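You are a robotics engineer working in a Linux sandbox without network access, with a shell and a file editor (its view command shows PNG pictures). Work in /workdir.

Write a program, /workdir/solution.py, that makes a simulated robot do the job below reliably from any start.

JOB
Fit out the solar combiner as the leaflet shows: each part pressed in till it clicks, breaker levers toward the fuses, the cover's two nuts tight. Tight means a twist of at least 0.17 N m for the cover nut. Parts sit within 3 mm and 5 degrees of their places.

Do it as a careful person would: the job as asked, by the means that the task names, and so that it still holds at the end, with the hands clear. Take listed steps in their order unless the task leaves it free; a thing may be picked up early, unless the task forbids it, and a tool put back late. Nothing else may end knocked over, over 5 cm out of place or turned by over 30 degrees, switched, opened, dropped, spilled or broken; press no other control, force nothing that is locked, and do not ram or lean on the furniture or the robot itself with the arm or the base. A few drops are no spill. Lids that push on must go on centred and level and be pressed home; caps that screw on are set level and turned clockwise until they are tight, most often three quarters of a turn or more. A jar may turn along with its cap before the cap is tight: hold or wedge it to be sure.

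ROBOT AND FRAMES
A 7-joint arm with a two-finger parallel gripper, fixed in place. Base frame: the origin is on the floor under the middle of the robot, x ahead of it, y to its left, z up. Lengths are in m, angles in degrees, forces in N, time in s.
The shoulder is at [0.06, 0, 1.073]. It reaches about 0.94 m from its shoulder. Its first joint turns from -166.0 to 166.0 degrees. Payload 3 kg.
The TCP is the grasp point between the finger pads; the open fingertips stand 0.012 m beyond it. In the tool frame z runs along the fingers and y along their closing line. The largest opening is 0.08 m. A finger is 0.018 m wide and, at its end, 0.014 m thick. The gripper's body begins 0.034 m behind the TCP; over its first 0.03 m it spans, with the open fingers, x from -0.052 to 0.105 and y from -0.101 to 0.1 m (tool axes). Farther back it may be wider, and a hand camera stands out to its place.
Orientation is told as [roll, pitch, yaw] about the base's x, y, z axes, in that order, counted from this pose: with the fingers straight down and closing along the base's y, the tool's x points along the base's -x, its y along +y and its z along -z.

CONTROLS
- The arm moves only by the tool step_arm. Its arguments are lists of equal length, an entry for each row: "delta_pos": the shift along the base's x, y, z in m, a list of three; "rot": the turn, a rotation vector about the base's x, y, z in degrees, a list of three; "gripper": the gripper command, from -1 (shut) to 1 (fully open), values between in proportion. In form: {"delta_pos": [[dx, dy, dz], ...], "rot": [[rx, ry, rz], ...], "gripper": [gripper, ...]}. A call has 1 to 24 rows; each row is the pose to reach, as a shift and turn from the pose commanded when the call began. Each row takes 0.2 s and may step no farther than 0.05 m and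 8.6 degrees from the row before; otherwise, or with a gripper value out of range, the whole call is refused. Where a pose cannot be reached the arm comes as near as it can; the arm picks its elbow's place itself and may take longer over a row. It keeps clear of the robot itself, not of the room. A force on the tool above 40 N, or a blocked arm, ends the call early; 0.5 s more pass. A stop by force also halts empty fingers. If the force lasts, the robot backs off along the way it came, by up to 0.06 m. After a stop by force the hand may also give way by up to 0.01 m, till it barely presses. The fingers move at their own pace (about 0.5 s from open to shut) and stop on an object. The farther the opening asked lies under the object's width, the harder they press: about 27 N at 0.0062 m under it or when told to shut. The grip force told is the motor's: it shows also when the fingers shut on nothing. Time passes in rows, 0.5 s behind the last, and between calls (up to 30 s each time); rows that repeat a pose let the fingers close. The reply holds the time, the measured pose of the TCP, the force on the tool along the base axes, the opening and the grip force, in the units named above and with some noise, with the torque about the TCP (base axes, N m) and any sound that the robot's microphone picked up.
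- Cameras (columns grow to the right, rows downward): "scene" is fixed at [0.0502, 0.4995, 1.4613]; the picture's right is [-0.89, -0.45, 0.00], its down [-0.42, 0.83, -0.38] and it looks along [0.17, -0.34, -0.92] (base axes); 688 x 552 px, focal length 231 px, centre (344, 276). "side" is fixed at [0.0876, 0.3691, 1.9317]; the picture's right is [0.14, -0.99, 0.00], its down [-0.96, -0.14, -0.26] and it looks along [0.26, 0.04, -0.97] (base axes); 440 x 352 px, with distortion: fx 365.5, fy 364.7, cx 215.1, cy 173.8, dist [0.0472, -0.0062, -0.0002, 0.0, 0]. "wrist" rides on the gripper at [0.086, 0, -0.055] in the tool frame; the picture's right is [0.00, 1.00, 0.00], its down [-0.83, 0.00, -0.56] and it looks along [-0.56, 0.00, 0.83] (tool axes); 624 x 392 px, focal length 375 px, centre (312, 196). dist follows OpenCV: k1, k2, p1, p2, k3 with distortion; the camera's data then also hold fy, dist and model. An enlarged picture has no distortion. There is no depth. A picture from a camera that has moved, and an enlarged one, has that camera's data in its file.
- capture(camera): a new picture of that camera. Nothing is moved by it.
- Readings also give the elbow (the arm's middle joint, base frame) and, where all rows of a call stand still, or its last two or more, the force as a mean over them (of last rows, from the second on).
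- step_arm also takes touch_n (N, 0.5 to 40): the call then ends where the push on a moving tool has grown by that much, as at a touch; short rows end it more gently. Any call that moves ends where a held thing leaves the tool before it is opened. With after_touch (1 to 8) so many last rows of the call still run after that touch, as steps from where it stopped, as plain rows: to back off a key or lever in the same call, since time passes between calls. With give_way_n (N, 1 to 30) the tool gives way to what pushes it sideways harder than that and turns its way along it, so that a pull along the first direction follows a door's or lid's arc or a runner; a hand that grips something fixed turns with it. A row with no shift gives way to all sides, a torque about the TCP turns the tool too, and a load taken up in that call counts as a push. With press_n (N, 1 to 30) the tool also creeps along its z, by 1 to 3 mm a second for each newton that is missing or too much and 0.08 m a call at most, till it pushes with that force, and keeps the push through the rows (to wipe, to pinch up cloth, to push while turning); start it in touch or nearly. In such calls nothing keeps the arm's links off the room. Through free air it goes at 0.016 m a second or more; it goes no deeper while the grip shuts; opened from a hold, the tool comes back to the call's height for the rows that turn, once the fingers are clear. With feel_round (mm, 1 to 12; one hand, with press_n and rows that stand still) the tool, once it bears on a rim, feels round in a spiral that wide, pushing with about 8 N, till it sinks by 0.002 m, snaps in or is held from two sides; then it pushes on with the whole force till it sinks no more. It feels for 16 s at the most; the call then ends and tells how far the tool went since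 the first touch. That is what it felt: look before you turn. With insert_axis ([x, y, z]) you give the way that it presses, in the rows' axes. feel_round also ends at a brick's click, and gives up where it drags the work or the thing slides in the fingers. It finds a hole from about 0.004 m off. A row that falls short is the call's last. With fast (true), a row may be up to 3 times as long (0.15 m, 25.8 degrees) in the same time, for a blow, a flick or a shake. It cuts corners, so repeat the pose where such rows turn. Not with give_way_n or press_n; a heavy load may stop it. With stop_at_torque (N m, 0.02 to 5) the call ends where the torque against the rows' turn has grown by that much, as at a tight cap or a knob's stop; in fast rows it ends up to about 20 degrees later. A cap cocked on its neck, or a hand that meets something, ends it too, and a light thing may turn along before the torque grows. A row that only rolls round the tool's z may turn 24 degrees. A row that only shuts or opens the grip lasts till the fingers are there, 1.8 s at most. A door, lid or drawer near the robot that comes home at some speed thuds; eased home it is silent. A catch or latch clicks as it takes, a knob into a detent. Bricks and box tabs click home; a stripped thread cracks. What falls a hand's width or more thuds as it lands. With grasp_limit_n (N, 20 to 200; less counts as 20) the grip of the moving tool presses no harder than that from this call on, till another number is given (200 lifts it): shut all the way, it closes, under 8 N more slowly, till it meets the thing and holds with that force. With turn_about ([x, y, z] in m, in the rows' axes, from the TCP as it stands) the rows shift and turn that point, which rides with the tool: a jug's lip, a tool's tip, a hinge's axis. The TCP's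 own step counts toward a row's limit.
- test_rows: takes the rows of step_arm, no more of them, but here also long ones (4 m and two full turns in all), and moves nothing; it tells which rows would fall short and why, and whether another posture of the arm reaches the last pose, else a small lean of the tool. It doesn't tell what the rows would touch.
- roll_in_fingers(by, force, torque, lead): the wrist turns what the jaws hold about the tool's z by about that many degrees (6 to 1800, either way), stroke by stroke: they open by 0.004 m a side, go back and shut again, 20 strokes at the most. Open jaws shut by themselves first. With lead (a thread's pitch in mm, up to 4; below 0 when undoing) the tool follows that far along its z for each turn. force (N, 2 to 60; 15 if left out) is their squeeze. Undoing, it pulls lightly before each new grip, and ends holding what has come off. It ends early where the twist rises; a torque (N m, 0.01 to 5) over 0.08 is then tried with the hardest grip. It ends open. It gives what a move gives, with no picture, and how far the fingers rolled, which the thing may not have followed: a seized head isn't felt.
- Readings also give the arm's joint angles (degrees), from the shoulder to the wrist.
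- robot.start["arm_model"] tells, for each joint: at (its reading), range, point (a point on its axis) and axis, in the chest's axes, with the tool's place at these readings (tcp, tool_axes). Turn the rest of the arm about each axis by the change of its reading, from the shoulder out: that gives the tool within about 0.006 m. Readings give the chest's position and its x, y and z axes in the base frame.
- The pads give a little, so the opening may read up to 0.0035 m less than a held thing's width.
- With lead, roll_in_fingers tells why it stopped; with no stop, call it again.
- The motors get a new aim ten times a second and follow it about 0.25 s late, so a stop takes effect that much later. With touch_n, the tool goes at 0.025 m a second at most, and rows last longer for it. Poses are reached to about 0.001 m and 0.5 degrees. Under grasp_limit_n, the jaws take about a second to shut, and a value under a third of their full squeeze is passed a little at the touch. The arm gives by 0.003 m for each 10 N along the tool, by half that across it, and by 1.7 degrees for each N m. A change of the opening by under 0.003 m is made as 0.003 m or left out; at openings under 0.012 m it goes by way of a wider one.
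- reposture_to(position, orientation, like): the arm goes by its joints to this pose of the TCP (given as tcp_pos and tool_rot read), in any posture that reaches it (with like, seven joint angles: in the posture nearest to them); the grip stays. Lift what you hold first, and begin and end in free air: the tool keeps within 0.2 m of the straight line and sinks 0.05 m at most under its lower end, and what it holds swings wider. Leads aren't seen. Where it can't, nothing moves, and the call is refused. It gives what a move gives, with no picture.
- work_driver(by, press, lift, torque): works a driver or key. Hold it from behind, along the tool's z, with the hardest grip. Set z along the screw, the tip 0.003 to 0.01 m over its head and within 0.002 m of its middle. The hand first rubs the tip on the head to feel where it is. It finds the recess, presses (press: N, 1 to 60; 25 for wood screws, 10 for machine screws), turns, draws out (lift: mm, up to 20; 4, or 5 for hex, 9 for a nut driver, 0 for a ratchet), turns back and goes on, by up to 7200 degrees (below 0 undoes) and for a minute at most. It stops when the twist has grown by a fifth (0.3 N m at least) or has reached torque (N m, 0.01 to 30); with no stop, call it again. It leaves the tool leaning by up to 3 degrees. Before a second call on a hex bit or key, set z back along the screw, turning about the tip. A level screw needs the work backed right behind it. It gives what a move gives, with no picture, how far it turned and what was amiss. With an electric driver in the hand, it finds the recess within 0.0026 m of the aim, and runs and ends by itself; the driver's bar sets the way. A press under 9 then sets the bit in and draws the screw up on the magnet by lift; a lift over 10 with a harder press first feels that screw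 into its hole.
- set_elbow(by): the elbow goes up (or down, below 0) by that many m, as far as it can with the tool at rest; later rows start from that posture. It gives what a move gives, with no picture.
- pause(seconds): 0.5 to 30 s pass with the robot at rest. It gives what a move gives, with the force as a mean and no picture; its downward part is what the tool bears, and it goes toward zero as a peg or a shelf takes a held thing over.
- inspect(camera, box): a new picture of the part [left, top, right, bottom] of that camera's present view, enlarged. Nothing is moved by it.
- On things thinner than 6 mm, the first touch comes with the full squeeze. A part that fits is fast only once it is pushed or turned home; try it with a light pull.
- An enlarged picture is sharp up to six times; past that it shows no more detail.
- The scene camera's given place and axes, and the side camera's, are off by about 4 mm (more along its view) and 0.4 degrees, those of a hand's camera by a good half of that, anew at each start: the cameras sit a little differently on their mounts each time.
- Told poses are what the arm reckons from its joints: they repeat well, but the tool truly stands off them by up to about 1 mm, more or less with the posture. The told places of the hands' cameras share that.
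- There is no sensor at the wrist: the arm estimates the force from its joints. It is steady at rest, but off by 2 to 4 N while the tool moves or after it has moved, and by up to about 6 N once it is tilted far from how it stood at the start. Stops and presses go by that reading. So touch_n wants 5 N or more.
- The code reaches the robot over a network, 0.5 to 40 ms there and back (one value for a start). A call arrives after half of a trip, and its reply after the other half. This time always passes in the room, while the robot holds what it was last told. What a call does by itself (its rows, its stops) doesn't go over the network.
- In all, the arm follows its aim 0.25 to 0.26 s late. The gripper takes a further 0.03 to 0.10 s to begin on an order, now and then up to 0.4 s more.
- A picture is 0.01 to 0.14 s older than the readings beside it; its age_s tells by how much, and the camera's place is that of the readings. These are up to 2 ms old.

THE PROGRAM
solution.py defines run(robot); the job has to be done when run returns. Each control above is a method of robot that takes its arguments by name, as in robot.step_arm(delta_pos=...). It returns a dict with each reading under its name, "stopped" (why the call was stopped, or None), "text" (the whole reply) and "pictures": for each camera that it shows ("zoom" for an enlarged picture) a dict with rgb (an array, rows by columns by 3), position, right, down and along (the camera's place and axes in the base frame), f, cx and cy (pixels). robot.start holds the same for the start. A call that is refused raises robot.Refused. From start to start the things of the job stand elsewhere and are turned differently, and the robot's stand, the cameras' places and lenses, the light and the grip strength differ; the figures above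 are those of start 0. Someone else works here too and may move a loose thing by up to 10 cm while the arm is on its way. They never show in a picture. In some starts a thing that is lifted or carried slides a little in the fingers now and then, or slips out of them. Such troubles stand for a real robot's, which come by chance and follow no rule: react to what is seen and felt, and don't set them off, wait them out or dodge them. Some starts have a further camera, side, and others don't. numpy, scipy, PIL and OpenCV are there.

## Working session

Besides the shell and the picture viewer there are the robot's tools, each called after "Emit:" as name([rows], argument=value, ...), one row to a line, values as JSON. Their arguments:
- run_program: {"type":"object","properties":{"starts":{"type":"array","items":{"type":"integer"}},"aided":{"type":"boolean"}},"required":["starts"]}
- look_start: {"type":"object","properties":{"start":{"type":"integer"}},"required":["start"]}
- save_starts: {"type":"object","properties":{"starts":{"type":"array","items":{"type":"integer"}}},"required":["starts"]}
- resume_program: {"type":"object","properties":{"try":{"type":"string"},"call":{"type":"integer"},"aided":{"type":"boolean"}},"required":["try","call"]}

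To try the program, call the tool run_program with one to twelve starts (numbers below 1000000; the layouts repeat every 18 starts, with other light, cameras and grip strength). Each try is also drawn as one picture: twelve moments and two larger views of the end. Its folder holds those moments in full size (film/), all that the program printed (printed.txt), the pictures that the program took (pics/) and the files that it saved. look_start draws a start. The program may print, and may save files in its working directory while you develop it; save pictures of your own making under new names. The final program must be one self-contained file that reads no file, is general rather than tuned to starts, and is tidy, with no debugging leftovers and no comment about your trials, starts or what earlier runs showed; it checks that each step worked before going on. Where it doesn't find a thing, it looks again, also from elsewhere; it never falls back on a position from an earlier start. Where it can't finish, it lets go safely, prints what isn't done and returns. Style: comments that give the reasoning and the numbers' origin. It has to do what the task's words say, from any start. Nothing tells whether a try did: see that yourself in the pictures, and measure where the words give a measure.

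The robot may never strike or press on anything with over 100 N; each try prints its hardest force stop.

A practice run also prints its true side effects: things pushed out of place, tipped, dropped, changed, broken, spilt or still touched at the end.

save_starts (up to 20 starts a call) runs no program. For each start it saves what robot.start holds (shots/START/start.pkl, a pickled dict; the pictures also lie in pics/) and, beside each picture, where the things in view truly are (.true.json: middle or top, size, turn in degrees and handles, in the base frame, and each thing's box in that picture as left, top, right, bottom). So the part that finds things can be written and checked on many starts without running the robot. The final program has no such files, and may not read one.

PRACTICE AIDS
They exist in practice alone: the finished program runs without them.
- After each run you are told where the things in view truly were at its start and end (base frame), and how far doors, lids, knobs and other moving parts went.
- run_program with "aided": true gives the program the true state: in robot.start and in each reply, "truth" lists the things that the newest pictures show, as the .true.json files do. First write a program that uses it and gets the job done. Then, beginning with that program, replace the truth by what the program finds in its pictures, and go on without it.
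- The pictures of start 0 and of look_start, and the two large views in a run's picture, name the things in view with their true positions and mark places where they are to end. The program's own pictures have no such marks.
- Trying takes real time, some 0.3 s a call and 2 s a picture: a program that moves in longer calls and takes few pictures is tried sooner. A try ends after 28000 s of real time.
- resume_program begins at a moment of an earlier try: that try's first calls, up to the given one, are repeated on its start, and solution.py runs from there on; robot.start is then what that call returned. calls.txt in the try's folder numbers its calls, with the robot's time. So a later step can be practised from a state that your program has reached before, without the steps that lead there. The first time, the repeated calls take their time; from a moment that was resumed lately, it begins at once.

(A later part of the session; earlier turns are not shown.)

```bash
cd /workdir && ls && sh sm.sh 043 && cat sm.sh tf.sh
```

```text
ba.py
ba2.py
ba3.py
boxes0.pkl
build.sh
cal.pkl
ds.py
dv.py
ed1.py
ed10.py
ed11.py
ed12.py
ed13.py
ed14.py
ed15.py
ed16.py
ed17.py
ed18.py
ed19.py
ed2.py
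ed20.py
ed21.py
ed22.py
ed23.py
ed3.py
ed4.py
ed5.py
ed6.py
ed7.py
ed8.py
ed9.py
final.sh
final_0945.py
found0.pkl
found17.pkl
fp.py
fv.py
fw.py
grips.pkl
gv.py
lib.py
mont.py
o.prof
o1.txt
o2.txt
pics
pv.py
q12.pkl
runs
rv.py
samples016.pkl
shots
sm.sh
sn.py
solution.py
src
src_0640
src_0830
src_0920
src_1145
start0
sub.py
t1.py
t10.py
t11.py
t12.py
t13.py
t14.py
t15.py
t16.py
t17.py
t18.py
t19.py
t2.py
t20.py
t21.py
t22.py
t23.py
t24.py
t25.py
t26.py
t27.py
t28.py
t29.py
t3.py
t30.py
t31.py
t32.py
t33.py
t34.py
t35.py
t36.py
t37.py
t38.py
t39.py
t4.py
t40.py
t41.py
t42.py
t43.py
t44.py
t45.py
t46.py
t47.py
t48.py
t49.py
t5.py
t50.py
t51.py
t52.py
t6.py
t7.py
t8.py
t9.py
td.py
tf.sh
tq.sh
tr.sh
truth.py
ts.sh
tune.py
tune2.py
v
x9.pkl
114 ok: 
115 ok: <0>red plug is not where it was; 
116 ok: <3>L[24,40,53]; <3>FELT [0.1,0.9,-0.7][0.6,0.5,-0.1] False; <12>clear cover is not where it was; 
117 ok: <6>LAYDOWN 0 [501.1,-113.4,746.3][-73.8,-62.5,61.7]; 
118 ok: <10>FELT [0.1,0.3,-1.1][0.8,-0.2,0.1] True; 
119 ok: <8>FELT [0.1,0.4,-1.8][-0.2,-0.3,0.1] True; <14>fingers missed the cover nut; 
120 ok: <7>FELT [0.1,0.7,-1.7][0.4,-0.3,0.1] True; <12>ROOM cover nut inf; 
121 Stopped, as the cover nut cannot be reached. Not done: cover: <0>NOPLAN red plug; <0>L[-114,155,25]; <3>FELT [-0.1,0.6,0][1.3,-0,-2.3] False; <10>FELT [-0.2,0.9,0.7][1.1,0,-0] False; <13>L[-4,148,136]; <13>NOPLAN cover nut; <14>NOPLAN cover nut; <14>cover nut cannot be reached; <14>NOPLAN cover nut; <14>cover nut cannot be reached; <14>NOPLAN cover nut; <14>cover nut cannot be reached; <14>NOPLAN cover nut; <14>NOPLAN cover nut; <14>NOPLAN cover nut; <14>cover nut cannot be rea
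122 ok: <7>FELT [0,-0.4,-2][0.1,-0.2,0.4] True; <13>cover nut is not where it was; 
123 ok: <12>ROOM cover nut inf; 
124 ok: <1>L[-373,35,8]; <5>L[367,-115,25]; <6>fingers missed the comb bar; <6>TROUBLE stopped in row 1: the force on the tool passed its lim; <6>LAYDOWN 51 [628.6,-162.9,745.6][-78.7,45.3,-47.3]; <6>LAYDOWN 54 [636.6,-170.6,744.5][-79.1,21.3,-24.6]; <7>FELT [-0.1,-0.2,-1.6][2,0.3,0.2] True; <11>L[-253,-25,48]; 
125 ok: <12>ROOM cover nut inf; 
#!/bin/sh
# sm.sh RUNPREFIX : drops and troubles per start
for d in runs/$1_start*; do echo "$(basename $d | cut -c10-) $(tail -1 $d/printed.txt | cut -c1-60 | sed 's/The combiner is fitted out./ok/'): $(awk '/^## =====/{k=$3} /^## (TROUBLE|LOST|NUDGE|UNWIND|FELT|LAYDOWN|NOPLAN|ROOM)/{ if($0!~/slipped out/) printf "<%s>%s; ",k,substr($0,4,62)}' $d/trace.txt | sed 's/\.0\b//g; s/, /,/g; s/TROUBLE the //g; s/LOST at /L/g' | cut -c1-${W:-420})"; done
#!/bin/sh
# tf.sh RUN STEP : the notable lines of one step
awk -v k="$2" '/^## =====/{f=($3==k)} f' runs/$1/trace.txt | awk '/pic [0-9]+$/{p=$NF} /^## (DROP|FAILED|HUNT|TROUBLE|NOPLAN|NUDGE|ROOM|move|examined|UNWIND|LAYDOWN|FELT|PUSHED|=====|END|left)/{print "p" p, substr($0,4)}' | sed 's/np.float64//; s/true-est/te/g; s/\.0\b//g; s/, /,/g' | grep -v "slipped out" | cut -c1-${W:-140} | head -${N:-40}
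```

```bash
cd /workdir && N=60 W=170 sh tf.sh 043_start121 14; cat runs/043_start121/printed.txt | tail -20; wc -l src/*.py
```

```text
p ===== 14 cover nut 682
p141 examined cover nut [((0.72),'te [-1.2,0.5,0.2] z 0.752 tilt 0')]
p141 NOPLAN cover nut
p141 TROUBLE the cover nut cannot be reached
p142 examined cover nut [((0.72),'te [-0.9,0.5,0.2] z 0.752 tilt 0')]
p142 NOPLAN cover nut
p142 TROUBLE the cover nut cannot be reached
p143 examined cover nut [((0.77),'te [-1,0.2,0.1] z 0.752 tilt 0')]
p143 NOPLAN cover nut
p143 TROUBLE the cover nut cannot be reached
p144 examined cover nut [((0.6),'te [-1.1,-0.1,0.3] z 0.752 tilt 0')]
p144 NOPLAN cover nut
p145 examined cover nut [((0.56),'te [-0.6,0.5,0.3] z 0.752 tilt 0')]
p145 NOPLAN cover nut
p146 examined cover nut [((0.7),'te [-0.9,0.2,0.2] z 0.752 tilt 0')]
p146 NOPLAN cover nut
p146 TROUBLE the cover nut cannot be reached
p147 examined cover nut [((0.64),'te [-2.3,0.3,0.4] z 0.752 tilt 0')]
p147 NOPLAN cover nut
p147 TROUBLE the cover nut cannot be reached
p148 examined cover nut [((0.68),'te [-1.1,0.5,0.2] z 0.752 tilt 0')]
p148 NOPLAN cover nut
p148 TROUBLE the cover nut cannot be reached
p149 examined cover nut [((0.5),'te [-2,-0.3,0.2] z 0.752 tilt 0')]
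p149 NOPLAN cover nut
p150 examined cover nut [((0.68),'te [-0.5,0.5,0.2] z 0.752 tilt 0')]
p150 NOPLAN cover nut
p150 TROUBLE the cover nut cannot be reached
p151 examined cover nut [((0.71),'te [-0.7,0.7,0.2] z 0.752 tilt 0')]
p151 NOPLAN cover nut
p151 TROUBLE the cover nut cannot be reached
Stopped, as the cover nut cannot be reached. Not done: cover nut.
    97 src/a_head.py
   104 src/b_kin.py
   131 src/c_shape.py
   207 src/d_models.py
    13 src/e1.py
    19 src/e10.py
    10 src/e11.py
    26 src/e2.py
    18 src/e3.py
    16 src/e4.py
    47 src/e5.py
    13 src/e6.py
    40 src/e7.py
     9 src/e8.py
    17 src/e9.py
   237 src/e_vision.py
   132 src/f_fit.py
   191 src/g_arm.py
   270 src/h_bench.py
   450 src/i_plan.py
   650 src/j_job.py
    19 src/k_run.py
    47 src/x_base.py
    44 src/x_dev.py
  2807 total
```

```bash
cd /workdir && cp -r src src_1250 && cat src/a_head.py src/i_plan.py | head -330
```

```text
"""Fits out the solar combiner in the leaflet's order.

Surge plugs (red, green, red), breakers, comb bar, fuses (blue, yellow, yellow,
blue), fuse guard, clear cover, cover nuts.

Everything is located by fitting edge models to the hand camera's pictures. Just
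before a part goes in, part and box are measured in one picture, so the errors of
the camera and of the arm cancel and a slide in the fingers is allowed for.

Poses are 4 x 4 matrices. Lengths are in m (shapes are given in mm), angles in degrees.
"""
import functools
import itertools
import re

import cv2
import numpy as np
from scipy.spatial import ConvexHull
from scipy.spatial.transform import Rotation

MM = 0.001
UP = np.array([0.0, 0.0, 1.0])
TABLE_Z = 0.740  # height of the bench top


class Trouble(Exception):
    """A step did not work out; the message says what was seen or felt."""


# ---------------------------------------------------------------- poses

def pose(position=(0, 0, 0), axes=np.eye(3)):
    out = np.eye(4)
    out[:3, :3], out[:3, 3] = axes, position
    return out


def shift(x=0.0, y=0.0, z=0.0):
    return pose((x, y, z))


def turn(axis, degrees):
    i, j = {'x': (1, 2), 'y': (2, 0), 'z': (0, 1)}[axis]
    out, c, s = np.eye(4), np.cos(np.radians(degrees)), np.sin(np.radians(degrees))
    out[i, i], out[i, j], out[j, i], out[j, j] = c, -s, s, c
    return out


def twist(v):
    """Pose from a shift (m) and a rotation vector (rad)."""
    return pose(v[:3], Rotation.from_rotvec(v[3:6]).as_matrix())


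def inverse(p):
    return pose(-p[:3, :3].T @ p[:3, 3], p[:3, :3].T)


def apply(p, points):
    return np.asarray(points, float) @ p[:3, :3].T + p[:3, 3]


def heading(v):
    return float(np.degrees(np.arctan2(v[1], v[0])))


def wrap(degrees, period=360.0):
    return (degrees + period / 2) % period - period / 2


def turn_between(a, b):
    """Rotation vector (degrees, base axes) that takes pose a to pose b."""
    return Rotation.from_matrix(b[:3, :3] @ a[:3, :3].T).as_rotvec(degrees=True)


def apart(a, b):
    """Distance and angle between two poses."""
    return float(np.linalg.norm(a[:3, 3] - b[:3, 3])), float(np.linalg.norm(turn_between(a, b)))


def raised(p, by):
    return shift(z=by) @ p


def at_height(p, z):
    return raised(p, z - p[2, 3])


FINGERS_DOWN = turn('y', 180)


def tool_pose(position, yaw, lean=0.0):
    """Fingers down. A lean above 0 lifts the camera's side, about the closing line."""
    return pose(position) @ turn('z', yaw) @ turn('y', lean) @ FINGERS_DOWN


def tool_yaw(p):
    return heading(p[:3, 1]) - 90


# ---------------------------------------------------------------- planning

# Leans of the hand at a pick. Close to the bench, the block beside the fingers allows 55 degrees one way and the
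# camera 35 the other way; 40 mm higher up it is 70 and 45. A lean at the pick and the opposite one at the
# set-down make the quarter turn that stands a lying part up.
LEANS = (0, -10, 10, -20, 20, -30, 30, -35, -40, 40, 50, 55, 60, 70)
SET_DOWN_LEANS = (-46, 72)
HOVER = 0.075  # far enough off for the camera to have the part in the middle of its picture
ROOM = 4 * MM  # least clearance of the hand; the fingers' places are known better, and need 1 mm
TRAVEL_ROOM = 0.018  # rows are 0.04 m apart, so nothing fits unnoticed between two of them


class Grasp:
    """grip: the part's pose in the tool frame. before: the same before the closing jaws have turned it square.

    widths: the part's between the pads, when it is square and before that.
    opening: that of the fingers on their way to it. way: the direction, in the tool frame, from which they come.
    """

    def __init__(self, grip, before, widths, opening, way, cost):
        self.grip, self.before, self.opening, self.way, self.cost = grip, before, opening, way, cost
        self.width, self.across = widths
        self.taken = grip  # the pose that measurements start from, so that their errors do not add up
        self.slid = False

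    def tool(self, at):
        return at @ inverse(self.grip)


def lean_of(tool):
    return float(np.degrees(np.arctan2(tool[2, 0], -tool[2, 2])))


def tool_across(point, line):
    """The pose with the pads' middle at a point, closing along a line, and as upright as that allows."""
    down = line * line[2] - UP
    down /= np.linalg.norm(down)
    return pose(point, np.c_[np.cross(line, down), line, down])


def above_bench(tool, tips, others, point):
    """Draws a grasp back until the hand clears the bench and these other shapes.

    A flat thing is thus held above the point aimed at. Returns None unless the pads reach 4 mm past it.
    """
    back = -tool_across(point, tool[:3, 1])[:3, 2]
    while ((point - apply(tool, [(x, 0, FINGERTIP) for x in both(9 * MM)])) @ back).max() > 4 * MM:
        rooms = [lowest(tips, tool), lowest(BODY, tool) - MM] + [gap(tips, tool, *other) for other in others]
        lack = 1.3 * MM - min(rooms)
        if lack < 0:
            return tool
        tool = pose(max(lack, 0.1 * MM) * back) @ tool
    return None


class Planner:
    """Chooses grasps, resting places on the way, viewpoints and paths."""

    def __init__(self, chain, bench):
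        self.chain, self.bench = chain, bench
        # The robot's own column, which the hand must not lean into.
        self.column = (Shape([round_bar(260, (0, 1250))], solid_edges=False), shift(*chain.shoulder[:2]))
        self.ground = [apply(bench.box, corner)[:2] for corner in BOX.corners]  # points known to be on the bench
        self.barred = []  # poses of the hand at which a grasp or a push has failed
        self.pushed = []  # where a thing lay and which way it was pushed; if it is still there, that did not help

    def obstacles(self, besides=None):
        return self.bench.obstacles(besides) + [self.column]

    def is_barred(self, tool):
        return any(np.less(apart(tool, other), (6 * MM, 13)).all() for other in self.barred)

    def inland(self, points):
        """How far points lie inside the stretch between things that are known to be on the bench."""
        self.ground += [t.middle[:2] for t in self.bench.things if t.sure]
        hull = ConvexHull(self.ground)
        self.ground = list(hull.points[hull.vertices])
        return -(np.asarray(points)[:, :2] @ hull.equations[:, :2].T + hull.equations[:, 2]).max(1)

    @staticmethod
    def room(tool, opening, obstacles, enough=-1.0):
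        """The hand's clearance from these obstacles. Gives up once it is less than `enough`."""
        least = 1.0
        for shape, spare in ((fingers(opening), ROOM - MM), (BODY, 0.0)):
            for other in obstacles:
                least = min(least, gap(shape, tool, *other) + spare)
                if least < enough:
                    return least
        return least

    def strain(self, tool, obstacles):
        """How near the arm is to the ends of its travel (0 to 1); None if it cannot hold this pose."""
        joints = self.chain.solve(tool)
        if joints is None:
            return None
        _, points, _ = self.chain.forward(joints)
        forearm = np.linspace(points[5], points[3], 8)  # a link about 0.06 m in radius
        if forearm[:, 2].min() < TABLE_Z + 0.08 or any(shape.distance(apply(inverse(at), forearm)).min() < 0.068
                                                      for shape, at in obstacles if shape is not self.column[0]):
            return None
        spare = np.minimum(joints - self.chain.low, self.chain.high - joints)
        # A wrist that is bent back with the forearm rolled may turn over on its way through straight.
        bent_back = ramp(joints[5], 15, -5) * (1 + 2 * ramp(abs(joints[4]), 30, 70))
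        return float(ramp(spare[4:].min(), 30, 5) + bent_back + 3.5 * ramp(joints[3] - STRAIGHT_ELBOW, 30, 9))

    def rate(self, tools, width, margins, obstacles):
        """Cost and opening for passing through these poses with the fingers as open as fits; None if none does."""
        for margin in margins:
            opening, room = min(OPEN, width + 2 * margin * MM), 1.0
            for tool in tools:
                room = min(room, self.room(tool, opening, obstacles, ROOM))
                if room < ROOM:
                    break
            else:
                strains = [self.strain(tool, obstacles) for tool in (tools[0], tools[-1])]
                if None in strains:
                    return None
                return max(strains) + ramp(room, 15 * MM, ROOM) + (1 - margin / margins[0]), opening
        return None

    def grasps(self, kind, lying, obstacles, goal, leans=SET_DOWN_LEANS, tight=False):
        """The ten best ways to take a thing, best first.

        Only those count that leave the hand's lean within `leans` once the thing lies like `goal`.
        tight: also those with little room, and with the hand turned from square, as far things may need.
        """
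        obstacles = self.bench.near(lying, obstacles, 0.45)
        beneath = [other for other in obstacles if gap(kind.bulk, lying, *other) < 2 * MM]
        skews = (0, -10, 10, -20, 20, -28, 28)[:(3 if kind.round else 7) if tight else 1]
        asides = (0, -4, 4) if tight and kind.round else (0,)  # mm off its middle, to keep off a wall beside it
        ways = sorted((abs(lean) / 25 + abs(skew) / 7 + abs(aside) / 3 + (0 if kind.round else rank / 4),
                       rank, skew, aside, side, lean) for rank, skew, aside, side, lean in itertools.product(
                          range(len(kind.holds)), skews, asides, both(1), range(-45, 71, 5) if tight else LEANS))
        found = []
        for cost, rank, skew, aside, side, lean in ways:
            line, width, point = kind.holds[rank]
            # What the 18 mm wide pads have to span:
            across = width / np.cos(np.radians(skew)) + 0.018 * abs(np.tan(np.radians(skew)))
            if abs(lying[2, :3] @ line) > 0.7 or across > OPEN - 5 * MM:
                continue
            point, tips = apply(lying, point), fingers(width + 8 * MM)
            at = pose(point) @ turn('z', skew) @ pose(-point) @ lying
            tool = tool_across(point, side * at[:3, :3] @ line) @ shift(aside * MM)
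            tool = tool @ turn('y', lean) @ shift(z=-PAD_MIDDLE)
            onward = goal @ inverse(at)
            then = onward @ tool
            if abs(then[2, 1]) > 0.3 or not leans[0] < lean_of(then) < leans[1] or self.chain.too_far(tool):
                continue
            tool = above_bench(tool, tips, beneath + [(kind.bulk, at)], point)
            if tool is not None and lowest(kind.bulk, goal) < MM:  # it is to be laid on the bench again
                then = above_bench(onward @ tool, tips, [], apply(onward, point))
                tool = None if then is None else inverse(onward) @ then
            if (tool is None or gap(BODY, tool, kind.bulk, lying) < ROOM
                    or self.room(tool, across + 5 * MM, obstacles, ROOM) < ROOM
                    or self.is_barred(tool)):
                continue
            for back in (1, 0, 9) if lean else (1,):  # from above, along the fingers, or between the two
                way = tool[2, :3] - back * UP
                way /= np.linalg.norm(way)
                rated = self.rate([tool @ pose(by * way) for by in (0, 0.02, 0.045, HOVER)], across,
                                  (11, 7, 4, 2.5) if tight else (11, 7, 4), obstacles)
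                if rated and all(gap(fingers(rated[1]), tool @ pose(by * MM * way), kind.bulk, lying) > 1.9 * MM
                                 for by in (4, 10, 16, 24)):  # a shoulder of the thing itself may be in the way
                    found.append(Grasp(inverse(tool) @ at, inverse(tool) @ lying, (width, across), rated[1], way,
                                       cost + rated[0]))
                    break
            if len(found) == 16:
                break
        return sorted(found, key=lambda grasp: grasp.cost)[:10]

    def effort(self, thing, more=(), at=None):
        """How awkward a thing is to take, with some more obstacles about or from another pose."""
        at = thing.kind.squared(thing.at if at is None else at)
        for tight in (False, True):
            grasps = self.grasps(thing.kind, at, self.obstacles(thing) + list(more), at, tight=tight)
            if grasps:
                return grasps[0].cost + 2 * tight
        return np.inf

    def putting(self, grasp, goal, obstacles):
        """Cost and opening for letting go of the part at `goal`; None if the hand cannot."""
        tool = grasp.tool(goal)
        if lowest(BODY, tool) < 2 * MM or lowest(fingers(grasp.width), tool) < 0.5 * MM:
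            return None
        if self.room(tool, grasp.width, obstacles, ROOM) < ROOM:
            return None
        rated = self.rate([raised(tool, by) for by in (0, 0.03, 0.07)], grasp.width, (5, 3, 1.6), obstacles)
        return rated and (rated[0] + abs(lean_of(tool)) / 25, rated[1])

    def free_spots(self, kind, near, obstacles, count=10):
        """Places to put a thing down: roomy, in easy reach, and well away from the bench's edge."""
        grid = np.array(list(itertools.product(range(*BENCH_X, 15), range(*BENCH_Y, 15), [5]))) * MM
        spots = apply(self.bench.box, grid)
        spots = spots[self.inland(spots) > 0.02]
        room = np.min([shape.distance(apply(inverse(at), spots)) for shape, at in obstacles], axis=0)
        room -= np.hypot(*np.sort(kind.bulk.high - kind.bulk.low)[1:]) / 2
        reach = np.linalg.norm(spots[:, :2] - self.chain.shoulder[:2], axis=1)
        cost = (4 * ramp(room, 0.09, 0) + 4 * np.linalg.norm(spots - near, axis=1)
                + 3 * ramp(reach, 0.62, 0.80) + 3 * ramp(reach, 0.45, 0.30))
        chosen = []
        for k in np.argsort(cost):
            if room[k] > 5 * MM and all(np.linalg.norm(spots[k] - other) > 0.07 for other in chosen):
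                chosen.append(np.r_[spots[k, :2], TABLE_Z])
                if len(chosen) == count:
                    break
        return chosen

    def lay_down(self, kind, grasp, wish):
        """Where a held part can be put on the bench, as level as may be, and best the same way up as `wish`."""
        obstacles = self.obstacles()
        spots = self.free_spots(kind, wish[:3, 3], obstacles, 4)

        def cost(lean):
            at = tool_pose((0, 0, 0), 0, lean) @ grasp.grip
            level = kind.levelled(at, 0)
            return apart(at, level)[1] / 4 + 3 * (level[2, :3] @ wish[2, :3] < 0.7)

        for lean, spot in itertools.product(sorted(range(-45, 71, 3), key=cost), spots):
            options = []
            for yaw in range(0, 360, 30):
                goal = kind.resting(pose(axes=(tool_pose(spot, yaw, lean) @ grasp.grip)[:3, :3]), spot, 0)
                goal = raised(goal, max(0.0, MM - lowest(fingers(grasp.width), grasp.tool(goal))))
                rated = self.putting(grasp, goal, self.bench.near(goal, obstacles, 0.45))
                options += [(rated[0], goal)] if rated else []
            if options:
                return min(options, key=lambda option: option[0])[1]
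        raise Trouble(f'there is no room to put the {kind.name} down')

    def next_move(self, thing, step, avoiding=None):
        """How to take a thing and where to put it: in its seat if one move can do that, else on the bench,
        standing up or lying, so that the next move or the one after it can.
```

```bash
cd /workdir && sed -n 234,450p src/i_plan.py
```

```text
        avoiding: more obstacles for the later moves. The thing then goes to another place on the bench first.
        Returns the grasp, the goal and whether that is the seat; or None.
        """
        kind, now = thing.kind, self.obstacles(thing)
        later = now + list(avoiding or ())
        seats = [raised(self.bench.box @ seat, step.short) for seat in step.seats]
        start = kind.squared(thing.at)
        spots = self.free_spots(kind, apply(start, kind.shape.middle), later)
        ratings = {}

        def best_move(at, grasps, goals):
            """The cheapest grasp and goal that go together, as (cost, grasp, goal), or None."""
            best = None
            for grasp, goal in itertools.product(grasps, goals):
                if best and grasp.cost >= best[0]:
                    break
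                key = tuple(np.r_[grasp.grip, goal].round(4).flat)
                if key not in ratings:
                    ratings[key] = self.putting(grasp, goal, self.bench.near(goal, now, 0.45))
                swing = abs(self.chain.winding(grasp.tool(goal)) - self.chain.winding(grasp.tool(at)))
                cost = grasp.cost + ratings[key][0] + swing / 240 if ratings[key] else np.inf
                if cost < (best[0] if best else np.inf):
                    best = (cost, grasp, goal)
            return best

        def onward(at, stops, tight=False):
            """stops: the way it is to rest at each stop."""
            obstacles = now if at is start else later
            if not stops:
                return best_move(at, self.grasps(kind, at, obstacles, seats[0], both(step.lean), tight), seats)
            rested = kind.resting(stops[0], (0, 0, TABLE_Z), 0)
            grasps, options, tried = self.grasps(kind, at, obstacles, rested, tight=tight), [], 0
            for spot in spots if grasps else ():
                moves = (best_move(at, grasps, [kind.resting(stops[0], spot, yaw)]) for yaw in range(0, 360, 20))
                for cost, grasp, goal in sorted(filter(None, moves), key=lambda move: move[0]):
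                    remainder, tried = onward(kind.squared(kind.levelled(goal, TABLE_Z)), stops[1:]), tried + 1
                    if remainder:
                        options.append((cost + remainder[0], grasp, goal))
                    if len(options) == (6 if at is start else 1):
                        break
                if options or tried > 60:
                    break
            return min(options, key=lambda move: move[0], default=None)

        same = pose(axes=kind.levelled(start, 0)[:3, :3])
        routes = [(), (same,)][avoiding is not None:]
        if kind.name == 'comb bar':  # it stands too unsteadily on its pins
            routes += [(ON_BACK,)]
        elif kind.round and same[2, 2] < 0.9:  # too low for a full quarter turn; it tips the last 15 degrees by itself
            routes = [(turn('x', -15),), (same, turn('x', -15))]
            if same[2, 2] < -0.9:
                routes = [(turn('x', -105) @ turn('z', spin), turn('x', -15)) for spin in range(0, 180, 30)]
        elif same[2, 2] < -0.9:
            routes = [(rest, UPRIGHT) for rest in (ON_LEFT, ON_RIGHT, ON_BACK)] + [(same, ON_LEFT, UPRIGHT)]
        elif same[2, 2] < 0.9:
            routes = [(UPRIGHT,), (same, UPRIGHT)]
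        for tight, stops in itertools.product((False, True), routes):
            move = onward(start, stops, tight)
            if move:
                return move[1], move[2], not stops
        return None

    def pusher(self, thing, point, way, obstacles):
        """How shut fingers can move a point of a thing along `way`: from behind, or bearing on it from above.

        Returns the cost, their pose at the beginning and whether they bear on it; or None.
        """
        bulk, along, tips = thing.kind.bulk, way / np.linalg.norm(way), fingers(0)
        aside = np.cross(UP, along)
        aside *= np.ptp(bulk.corners @ (aside @ thing.at[:3, :3])) / 5
        ways = itertools.product((0, 1), (0, -1, 1), range(0, 360, 45), (0, -20, 20, -35, 35, 50))
        ways = sorted((2 * on_top + abs(lean) / 25 + spin % 90 / 45 + abs(off) / 2, on_top, off, spin, lean)
                      for on_top, off, spin, lean in ways)
        for cost, on_top, off, spin, lean in ways:
            tool = tool_pose((0, 0, 0), heading(way) + spin, lean)
            tip = apply(tool, (-9 * MM * np.sign(lean), 0, FINGERTIP))
            tool = pose(point + off * aside - tip) @ tool
            while (clear := gap(tips, tool, bulk, thing.at)) < 2 * MM:
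                tool = pose((2.5 * MM - clear) * (UP if on_top else -along)) @ tool
            stroke = [raised(tool, 0.04)] + [pose(share * way) @ tool for share in np.linspace(0, 1, 4)]
            if (all(self.room(p, 0, obstacles, ROOM) >= ROOM for p in stroke) and not self.is_barred(tool)
                    and gap(BODY, tool, bulk, thing.at) > 8 * MM and lowest(BODY, tool) > ROOM
                    and all(self.strain(p, obstacles) is not None for p in (tool, stroke[-1]))):
                return cost, tool, bool(on_top)
        return None

    def shove(self, thing):
        """A push after which a hemmed-in thing should be easier to take.

        Pushed in its middle or drawn by one end it slides, pushed across one end it swings round the other. Returns
        the hand's first pose, whether it bears on the thing, the hand's shift, and the thing as expected then; or None.
        """
        kind, middle = thing.kind, thing.middle
        obstacles = self.bench.near(thing.at, self.obstacles(thing), 0.45)
        length = max((thing.at[:3, :3] * (kind.shape.high - kind.shape.low)).T, key=lambda side: np.hypot(*side[:2]))
        slides = [by * (self.bench.box @ turn('z', angle))[:3, 0]
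                  for by in (0.02, 0.05, 0.09) for angle in range(0, 360, 30)]
        pushes = [(middle, middle, slide, 0) for slide in slides]
        for end in () if kind.round else (0.35 * length, -0.35 * length):
            pushes += [(middle + end, middle - end, np.zeros(3), angle) for angle in (-80, -50, 50, 80)]
            pushes += [(middle + end, middle, slide, 0) for slide in slides
                       if slide @ end > 0.6 * np.linalg.norm(slide) * np.linalg.norm(end)]
        # A funnel above the thing, which the hand needs to be free.
        funnel = [apply(turn('z', angle), (out, 0, up)) for out, up in ((0.03, 0.01), (0.04, 0.04), (0.08, 0.06))
                  for angle in range(0, 360, 30)]

        def overlap(at):  # raised a little, since it may ride over low ribs
            return -min(0, *(gap(kind.bulk, raised(at, 4 * MM), *other) for other in obstacles))

        likely = []
        for point, pivot, slide, angle in pushes:
            moves = [pose(pivot + share * slide) @ turn('z', share * angle) @ pose(-pivot)
                     for share in (0.25, 0.5, 0.75, 1)]
            then, way = Thing(kind, moves[-1] @ thing.at, thing.score), apply(moves[-1], point) - point
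            jam = max(overlap(move @ thing.at) for move in moves) - overlap(thing.at)
            was, will = self.inland([middle, then.middle])
            free = np.min([shape.distance(apply(inverse(at), then.middle + funnel)) for shape, at in obstacles], axis=0)
            if jam < 0.016 and will > min(was - 0.02, 0.02):
                cost = 400 * jam + 20 * np.linalg.norm(way) - 4 * ramp(free, 0, 0.02).mean()
                cost += 4 * sum(np.linalg.norm(middle - place) < 0.015 and abs(wrap(heading(way) - angle)) < 40
                                for place, angle in self.pushed)
                likely.append((cost, point, way, then))
        options = []
        for cost, point, way, then in sorted(likely, key=lambda option: option[0]):
            push = len(options) < 12 and self.pusher(thing, point, way, obstacles)
            if push:
                options.append((cost + push[0] / 2 + min(self.effort(thing, at=then.at), 10), *push[1:], way, then))
        return min(options, key=lambda option: option[0])[1:] if options else None

    def viewpoint(self, target, distance, prefer):
        """A pose within reach from which the camera sees `target` from well above. prefer: rates the camera's place."""
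        bearing, obstacles, options = heading(target - self.chain.shoulder), self.obstacles(), []
        for lean, swing in itertools.product((24, 12, 0, -12, -24), range(-90, 181, 30)):
            tool = Arm.viewpoint(target, bearing + swing, distance, lean)
            cost = abs(lean - 18) / 30 + abs(swing) / 150 - prefer((tool @ CAMERA)[:3, 3])
            options.append((cost, tool))
        for _, tool in sorted(options, key=lambda option: option[0]):
            if self.room(tool, OPEN, obstacles) > 0.02 and self.strain(tool, obstacles) is not None:
                return tool
        return None

    def path(self, start, goal, opening, load=None):
        """A swing round the shoulder that rises over what is in the way. load: (shape, grip).

        A load is carried no higher than need be. The empty hand keeps above the tallest loose thing,
        since it is also used to look for things whose places are not known.
        """
        obstacles, chain = self.obstacles(), self.chain
        floor = 0.01 if load or np.linalg.norm((start - goal)[:2, 3]) < 0.06 else 0.09

        def free_height(tool):
            while tool[2, 3] < TABLE_Z + 0.42:
                shapes = [(BODY, tool), (fingers(opening), tool)] + ([(load[0], tool @ load[1])] if load else [])
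                room = min(min(lowest(*own) - floor, *(gap(*own, *other) for other in obstacles)) for own in shapes)
                if room > TRAVEL_ROOM:
                    break
                tool = raised(tool, max(TRAVEL_ROOM - room, 6 * MM))
            return tool[2, 3]

        def route(*stops):
            """The rows by way of these poses, and whether the arm can follow them."""
            swing = [start] + [p for a, b in zip((start, *stops), (*stops, goal)) for p in chain.arc(a, b)]
            heights = np.pad([free_height(p) for p in swing], 1, mode='edge')
            heights = np.max([heights[:-2], heights[1:-1], heights[2:]], axis=0)
            heights = np.minimum(np.maximum.accumulate(heights), np.maximum.accumulate(heights[::-1])[::-1])
            corners = [start] + [at_height(p, z) for p, z in zip(swing, heights)] + [goal]
            rows = [p for a, b in zip(corners, corners[1:]) if not np.allclose(a, b, atol=1e-4)
                    for p in Arm.line(a, b, 0.045, 8)]
            return rows + [goal], all(chain.solve(p, spare=2.0) is not None for p in corners[2:-2])

        routes = [route()]
        if load and any(self.bench.in_box(p[:3, 3]) for p in routes[0][0]):  # it may be better to go round
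            for stops in self.detours(load[0], start @ load[1], goal @ load[1]):
                tools = [stop @ inverse(load[1]) for stop in stops]
                strains = [self.strain(raised(tool, 0.03), obstacles) for tool in tools]
                if None not in strains and max(strains) < 1:  # a detour is not worth a stretched arm
                    routes.append(route(*tools))
        possible = [rows for rows, within_reach in routes if within_reach]
        if possible:
            return min(possible, key=lambda rows: self.exposure(rows, *load)) if load else possible[0]
        # Where the arm cannot follow the direct way, it goes by way of an upright hand in easy reach.
        direct = chain.arc(start, goal)
        middle = direct[len(direct) // 2]
        out = shift(*chain.shoulder[:2], middle[2, 3]) @ turn('z', chain.bearing(middle))
        for reach in (0.65, 0.55):
            rows, within_reach = route(tool_pose((out @ shift(reach))[:3, 3], tool_yaw(middle)))
            if within_reach:
                break
        return rows

    def exposure(self, rows, shape, grip):
        """A part should not be carried high, near the bench's edge, or over the box; least of all over its side bays,
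        which are too narrow for the open fingers."""
        loads = [p @ grip for p in rows]
        total = 0.0
        for at, inland in zip(loads, self.inland([apply(at, shape.middle) for at in loads])):
            spread = np.abs(apply(inverse(self.bench.box) @ at, shape.corners)[:, :2])
            over = ramp((spread - BOX_HALF).max(1).min(), 0.02, 0) * (1 + ramp(spread[:, 0].max(), 0.06, 0.08))
            total += (1 + 3 * over + 4 * ramp(inland, 0.02, -0.04)) * (0.04 + lowest(shape, at))
        return total

    def detours(self, shape, start, goal):
        """Ways round the box for a part, each as the poses to pass. It crosses one of the walls abreast of the end
        of its way that lies inside; it comes to there directly, or round that wall's corner."""
        box = self.bench.box
        inner, outer = sorted((start, goal), key=lambda at: np.linalg.norm((at - box)[:2, 3]))
        corners, yonder = apply(inverse(box) @ inner, shape.corners), np.sign(apply(inverse(box), outer[:3, 3]))

        def beyond(k, side):
            return box[:3, k] * side * (BOX_HALF[k] + 0.025 - (side * corners[:, k]).min())

        for k, side in itertools.product((0, 1), both(1)):
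            gate = pose(beyond(k, side)) @ inner
            corner = pose(beyond(1 - k, yonder[1 - k])) @ gate
            yield [gate]
            yield [gate, corner] if inner is start else [corner, gate]
```

```bash
cd /workdir && sed -n 1,330p src/j_job.py
```

```text
# ---------------------------------------------------------------- looking

def hidden_from(eye, points, blockers):
    """The share of these points that something hides."""
    hidden = [shape.hides(apply(inverse(at), points), apply(inverse(at), eye)) for shape, at in blockers]
    return np.any(hidden, axis=0).mean()


def end_on(thing, eye, blockers):
    """Rates a viewpoint by how well it shows one of a plug's ends."""
    sight = eye - thing.middle
    squarely = sight @ thing.at[:3, 2] / np.linalg.norm(sight)
    end = apply(thing.at, np.array([(x, y, 54 * (squarely > 0)) for x in both(8) for y in both(21)]) * MM)
    return 6 * min(0.6, abs(squarely)) * (hidden_from(eye, end, blockers) == 0)


def find_top(thing, picture, blockers, least=0.2):
    """Tells a plug's top by its white print, and turns its pose over if need be. Returns whether an end showed.

    least: the cosine of the most slanting view of an end that will do.
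    """
    at, shape = thing.at, thing.kind.shape
    over = pose(shape.middle) @ turn('y', 180) @ pose(-shape.middle)
    if (picture.eye - thing.middle) @ at[:3, 2] < 0:
        at = at @ over
    sight = picture.eye - apply(at, (0, 0, shape.high[2]))
    if sight @ at[:3, 2] < least * np.linalg.norm(sight):
        return False
    at, _ = fit(shape, at, [picture], reach=1.5, blockers=blockers)
    points = apply(at, np.array(list(itertools.product(np.linspace(-6, 6, 9), np.linspace(-19, 19, 40), [54]))) * MM)
    if picture.unblocked(points, blockers).mean() < 0.97:
        return False
    rgb = picture.sample(picture.project(points), picture.rgb / picture.grey)
    whiteness = (rgb.min(1) + 4) / (rgb.max(1) + 4)
    print_, ground = np.percentile(whiteness, (92, 15))
    spread = (print_ - ground) / (1.03 - ground)  # 1 for white print, 0 for none, however much glare pales the ground
    keep('top', thing.kind, at, at)  # dev
    say('top', round(float(spread), 2), np.percentile(whiteness, (15, 50, 92)).round(2))  # dev
    thing.at, thing.top_known = at if spread > 0.5 else at @ over, True
    return True


class Scout:
    """Takes the hand camera round, and keeps the bench's state up to date."""

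    def __init__(self, arm):
        self.arm, self.bench, self.planner = arm, None, None
        self.eyes = []  # where it has lately looked from; a second look is to show something new
        self.pictures, self.searched = [], []  # what it has seen and where it has searched since a thing was last moved

    def forget(self):
        self.eyes, self.pictures, self.searched = [], [], []

    def go(self, goal, load=None):
        arm = self.arm
        if arm.jammed or arm.wound and not load:
            self.unwind()
        arm.follow(self.planner.path(arm.pose, goal, arm.opening, load))
        arm.raise_elbow()

    def rise(self, by):
        if self.arm.jammed:
            self.unwind()
        else:
            self.arm.rise(by)

    def unwind(self):
        """Takes the arm to its usual posture, above the leaflet's height and well in front of it."""
        arm, bearing = self.arm, self.arm.chain.bearing(self.bench.box)
        say('UNWIND', arm.joints.round().tolist())  # dev
        arm.unwind(shift(*arm.chain.shoulder[:2]) @ turn('z', bearing) @ tool_pose((0.45, 0, TABLE_Z + 0.38), 45))

    def begin(self, start):
        """Finds the box, calibrates the hand camera on it, and surveys the bench."""
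        match, box = max((spot_box(Picture(data)) for data in start['pictures'].values()), key=lambda found: found[0])
        if match < BOX_MATCH:
            box = self.sweep_for_box()
        self.bench = Bench(box)
        self.planner = Planner(self.arm.chain, self.bench)
        marks = apply(box, [(x, y, FLOOR * MM) for x in both(0.075) for y in (-0.065, 0.058)])
        close = []
        for swing in (270, 180, 90):
            self.go(Arm.viewpoint(marks.mean(0), heading(box[:, 0]) + swing, 0.27, 12))
            close.append(self.arm.picture(marks, 0.012))
        wide = self.survey()
        self.bench.box, self.arm.mount = calibrate(box, close + wide)
        self.bench.leaflet = spot_leaflet(wide, self.bench.box)[1]
        self.bench.update(wide)
        self.take_stock()

    def take_stock(self):
        """Looks round the box if parts are missing, since it may have hidden them."""
        for x, y in ((0, 0.14), (0.17, 0), (-0.17, 0), (0, -0.14)):
            if any(self.bench.lacking(kind) > 0 for kind in KINDS.values()):
                self.glance(apply(self.bench.box, (x, y, 0)))

    def sweep_for_box(self):
        """Swings the hand round at the height at which it starts, looking outward."""
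        arm = self.arm
        for bearing in (0, 40, 80, -40, -80):
            view = shift(*arm.chain.shoulder[:2]) @ turn('z', bearing) @ tool_pose((0.42, 0, arm.pose[2, 3]), 180, 5)
            arm.follow(arm.chain.arc(arm.pose, view))
            match, box = spot_box(arm.picture())
            if match > BOX_MATCH:
                return box
        raise Trouble('the box is nowhere to be seen')

    def survey(self, aside=0.0):
        """Pictures of the whole bench, in two rows of three; `aside` shifts them along it."""
        pictures, yaw = [], heading(self.bench.box[:, 0]) + 90
        self.arm.opening = OPEN
        for x, y in ((0.34, -0.06), (0, -0.06), (-0.34, -0.06), (-0.34, 0.12), (0, 0.12), (0.34, 0.12)):
            target = apply(self.bench.box, (min(x + aside, 0.36), y, 0))
            views = (Arm.viewpoint(target, yaw, 0.47, lean) for lean in range(25, -20, -5))
            view = next((view for view in views if self.arm.chain.solve(view) is not None), None)
            if view is not None:
                self.go(view)
                pictures.append(self.arm.picture())
        self.pictures = self.pictures[-12:] + pictures
        return pictures

    def look(self, target, distance, thing=None):
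        """A picture of a place, past whatever may hide it; None if no viewpoint is within reach."""
        blockers = self.bench.near(pose(target), self.bench.blockers(thing))
        around = target + np.array(list(itertools.product(both(0.02), both(0.02), [0.005])))

        def prefer(eye):
            stale = sum(ramp(np.linalg.norm(eye - other), 0.15, 0) for other in self.eyes)
            bonus = end_on(thing, eye, blockers) if thing and not thing.top_known else 0.0
            return bonus - 2 * hidden_from(eye, around, blockers) - 2 * stale

        view = self.planner.viewpoint(target, distance, prefer)
        if view is None:
            return None
        self.arm.opening = OPEN
        self.go(view)
        picture = self.arm.picture()
        self.eyes.append(picture.eye)
        self.pictures = self.pictures[-17:] + [picture]
        return picture

    def glance(self, place):
        picture = self.look(place, 0.33)
        if picture:
            self.bench.update([picture])

    def examine(self, thing):
        """Measures a thing from close by. Returns it as it is now known, or None if it is not there."""
        kind, confirmed = thing.kind, False
        for _ in range(3):
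            picture = self.look(thing.middle, max(0.27, 2.2 * kind.bulk.radius), thing)
            if picture is None:
                break
            self.bench.update([picture])
            there = [t for t in self.bench.things if t.kind is kind and np.linalg.norm(t.middle - thing.middle) < 0.035]
            say('examined', kind.name, [(round(t.score, 2), miss(kind, t.at)) for t in there])  # dev
            if not there:
                return None
            thing = max(there, key=lambda t: t.score)
            thing.view, confirmed = picture, thing.score > CONFIRMED
            keep('look', kind, thing.at, thing.at)  # dev
            if confirmed and (thing.top_known or find_top(
                    thing, self.arm.picture(apply(thing.at, kind.shape.corners)), self.bench.blockers(thing))):
                break
        if confirmed:
            return thing
        thing.score, thing.trusted = min(thing.score, LIKELY), False
        return None

    def track_down(self, kind, place):
        """Searches for a part at a place, in the box and wherever its colour has shown. Returns its place, or None."""
        for _ in range(4):
            leads = [place, self.bench.box[:3, 3]] + self.bench.leads(kind, self.pictures)
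            leads = [p for p in leads if all(np.linalg.norm((p - other)[:2]) > 0.05 for other in self.searched)]
            if not leads:
                self.forget()
                break
            self.searched.append(min(leads, key=lambda lead: np.linalg.norm((lead - place)[:2])))
            found = self.find_fallen(kind, self.searched[-1])
            if found is not None:
                return found
        return None

    def find_fallen(self, kind, place):
        """Looks from three sides for a part that may lie in any way on anything. Returns where it is, or None."""
        bench, target = self.bench, np.r_[place[:2], TABLE_Z + kind.view_height]
        others = [t.middle for t in bench.things if t.kind is kind and t.score > CONFIRMED]
        self.eyes.clear()
        pictures = list(filter(None, [self.look(target, 0.30) for _ in range(3)]))
        self.eyes.clear()
        if not pictures:
            return None
        bench.update(pictures)
        for thing in [t for t in bench.things if t.kind is kind and t.score > CLEAR]:
            if all(np.linalg.norm(thing.middle - at) > 0.01 for at in others):
                return thing.middle
        # On its seat it does not stand out, since the marks there have its colour.
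        seats = [apply(raised(bench.box @ step.seats[0], 6 * MM), kind.glint_at) for step in STEPS if step.kind is kind]
        spots = bench.blobs(kind, pictures, place) + [s for s in seats if np.linalg.norm((s - place)[:2]) < 0.06]
        thing = bench.hunt(kind, pictures, spots)
        say('HUNT', kind.name, thing and (round(thing.score, 2), brief(inverse(bench.box) @ thing.at), miss(kind, thing.at)))  # dev
        rivals = [t for t in bench.things if thing and not t.sure and gap(kind.bulk, thing.at, t.kind.bulk, t.at) < 0]
        if thing is None or thing.score < max([CONFIRMED] + [t.score for t in rivals]):
            return None
        thing.propped = True
        bench.things = [t for t in bench.things if t not in rivals] + [thing]
        return thing.middle

    def candidates(self, step, near=None):
        """Yields the loose parts that suit a step, each freshly measured. near: where one was last put or lost."""
        def urgency(thing):
            recent = near is not None and np.linalg.norm(thing.middle - near) < 0.12
            way = apart(thing.at, self.bench.box @ step.seats[0])[0]
            return min(thing.score, SURE) + recent + 2 * self.bench.in_box(thing.middle) - way / 4

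        kind, done = step.kind, []
        for aside in (None, -0.12, 0.1):
            if aside is not None:
                self.bench.update(self.survey(aside))
                done = []
            while True:
                things = [t for t in self.bench.things if t.kind is kind
                          and all(np.linalg.norm(t.middle - place) > 0.02 for place in done)]
                if not things:
                    break
                thing = max(things, key=urgency)
                done.append(thing.middle)
                thing = self.examine(thing)
                if thing:
                    done.append(thing.middle)
                    yield thing
            if any(t.kind is kind and t.score > CONFIRMED for t in self.bench.things):
                return


# ---------------------------------------------------------------- handling

# How far (mm and degrees, along and about the tool's axes) a part may be from where it was gripped.
GRIPPED = (0.5, 0.4, 0.5, 1.0, 2.5, 1.0)
SLID = (3.0, 0.4, 3.0, 1.0, 8.0, 1.0)  # the pads still fix three of the six
ASKEW = (3.0, 1.5, 3.0, 6.0, 8.0, 6.0)
GOOD_FIT = 0.62  # share of a held part's edges that has to be borne out; the rest may lie in the hand's shade
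BOX_DRIFT = (1.0, 1.0, 0.7, 0.1, 0.1, 0.3)  # the box seems to shift as the arm's error changes with its posture
FIRM = 26  # N; with the overshoot of a stop this stays under the arm's own limit of 40
OVERTRAVEL = 0.012  # the arm gives 3 mm for each 10 N, so a firm push is aimed this far past the seat
NUT_TORQUES = (0.32, 0.24)  # N m; 0.17 is asked and the arm's estimate is rough; a weak grip may slip at the first
NUT_PITCH = 1.0  # mm, as on any 6 mm stud
NUT_WRIST = -120  # the last joint's angle from which it has room for strokes of half a turn


class Job:
    def __init__(self, robot):
        self.arm = Arm(robot)
        self.scout = Scout(self.arm)
        self.held = self.grasp = self.taken_from = None
        self.place = None  # where the part in work was last put down or lost
        self.lost = None  # a part that is out of the fingers and has yet to be found again

    @property
    def bench(self):
        return self.scout.bench

    @property
    def planner(self):
        return self.scout.planner

    def held_at(self):
        return self.arm.pose @ self.grasp.grip

    def carry(self, goal):
        self.scout.go(self.grasp.tool(goal), (self.held.kind.bulk, self.grasp.grip))

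    def measure_grip(self, picture):
        """Finds how the held part sits in the fingers. Returns the share of its edges that bear that out."""
        tool, kind, grasp = self.arm.pose, self.held.kind, self.grasp
        blockers = self.bench.near(tool, self.bench.blockers(), 0.1)
        at, quality = fit(kind.shape, tool @ grasp.taken, [picture], GRIPPED, 2.0, tool[:3, :3], blockers)
        first = quality  # dev
        # A slide goes downward and turns the part about the closing line. A corner that catches in a pad's groove
        # leaves it askew. Depth shows poorly in one picture, and a turn may merely hide edges that lie in shade.
        # So either is believed only if it bears out more edge samples: 8 more, and 1.5 for each degree of turn.
        slides = [raised(tool, -drop * MM) @ turn('y', angle) @ grasp.taken
                  for drop, angle in itertools.product((0, 4, 8, 13), (0, -12, 12, -25, 25))]
        skews = [tool @ grasp.before]
        skews += [tool @ turn(axis, angle) @ grasp.taken for axis in 'xz' for angle in (-20, -10, 10, 20)]
        moved = False

        def merit(other):
            turned = min(apart(other, expected)[1] for expected in (slides[0], skews[0]))
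            return support(kind.shape, other, picture, blockers) - 1.5 * turned

        for likely, others, freedom in ((slides[:1], slides[1:], SLID), ([], skews, ASKEW)):
            finds = [fit(kind.shape, start, [picture], freedom, 3.0, tool[:3, :3], blockers)
                     for start in likely + (others if quality < GOOD_FIT else [])]
            finds = [(other, better) for other, better in finds if better > max(quality + 0.1, GOOD_FIT + 0.08)
                     and merit(other) > support(kind.shape, at, picture, blockers) + 8]
            if finds:
                (at, quality), moved = max(finds, key=lambda found: found[1]), True
        at = kind.unspun(at, tool @ grasp.taken)
        keep('grip', kind, tool @ grasp.taken, at)  # dev
        say('grip', round(first, 2), round(quality, 2), 'SLID' if moved else '', brief(inverse(grasp.taken) @ inverse(tool) @ at), miss(kind, at))  # dev
        grasp.grip = inverse(tool) @ at
        if moved:
            grasp.taken, grasp.slid = grasp.grip, True
        return quality

    def pick(self, thing, grasp):
        arm, kind = self.arm, thing.kind

        def backed_off(by):
            return kind.squared(thing.at) @ inverse(grasp.before) @ pose(by * grasp.way)

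        arm.opening, self.place = grasp.opening, thing.middle
        self.scout.go(backed_off(HOVER))
        picture = arm.picture()
        found = self.bench.remeasure(thing, [picture], credit=0.55)
        keep('hover', kind, thing.at, found[0] if found else thing.at)  # dev
        say('hover', found and (round(found[1], 2), brief(inverse(thing.at) @ found[0]), miss(kind, found[0])))  # dev
        if found and thing.view and self.bench.lies_otherwise(thing, picture):
            raise Trouble(f'the {kind.name} does not lie as it seemed to')
        if found and found[1] < 0.3:
            self.bench.things.remove(thing)
            raise Trouble(f'the {kind.name} is not where it was')
        if found:
            thing.at = found[0]
        if 'plug' in kind.name and thing.top_known:  # a second opinion, since it would go in upside down too
            top = thing.at[:3, 2]
            if find_top(thing, picture, self.bench.blockers(thing), 0.55) and thing.at[:3, 2] @ top < 0:
```

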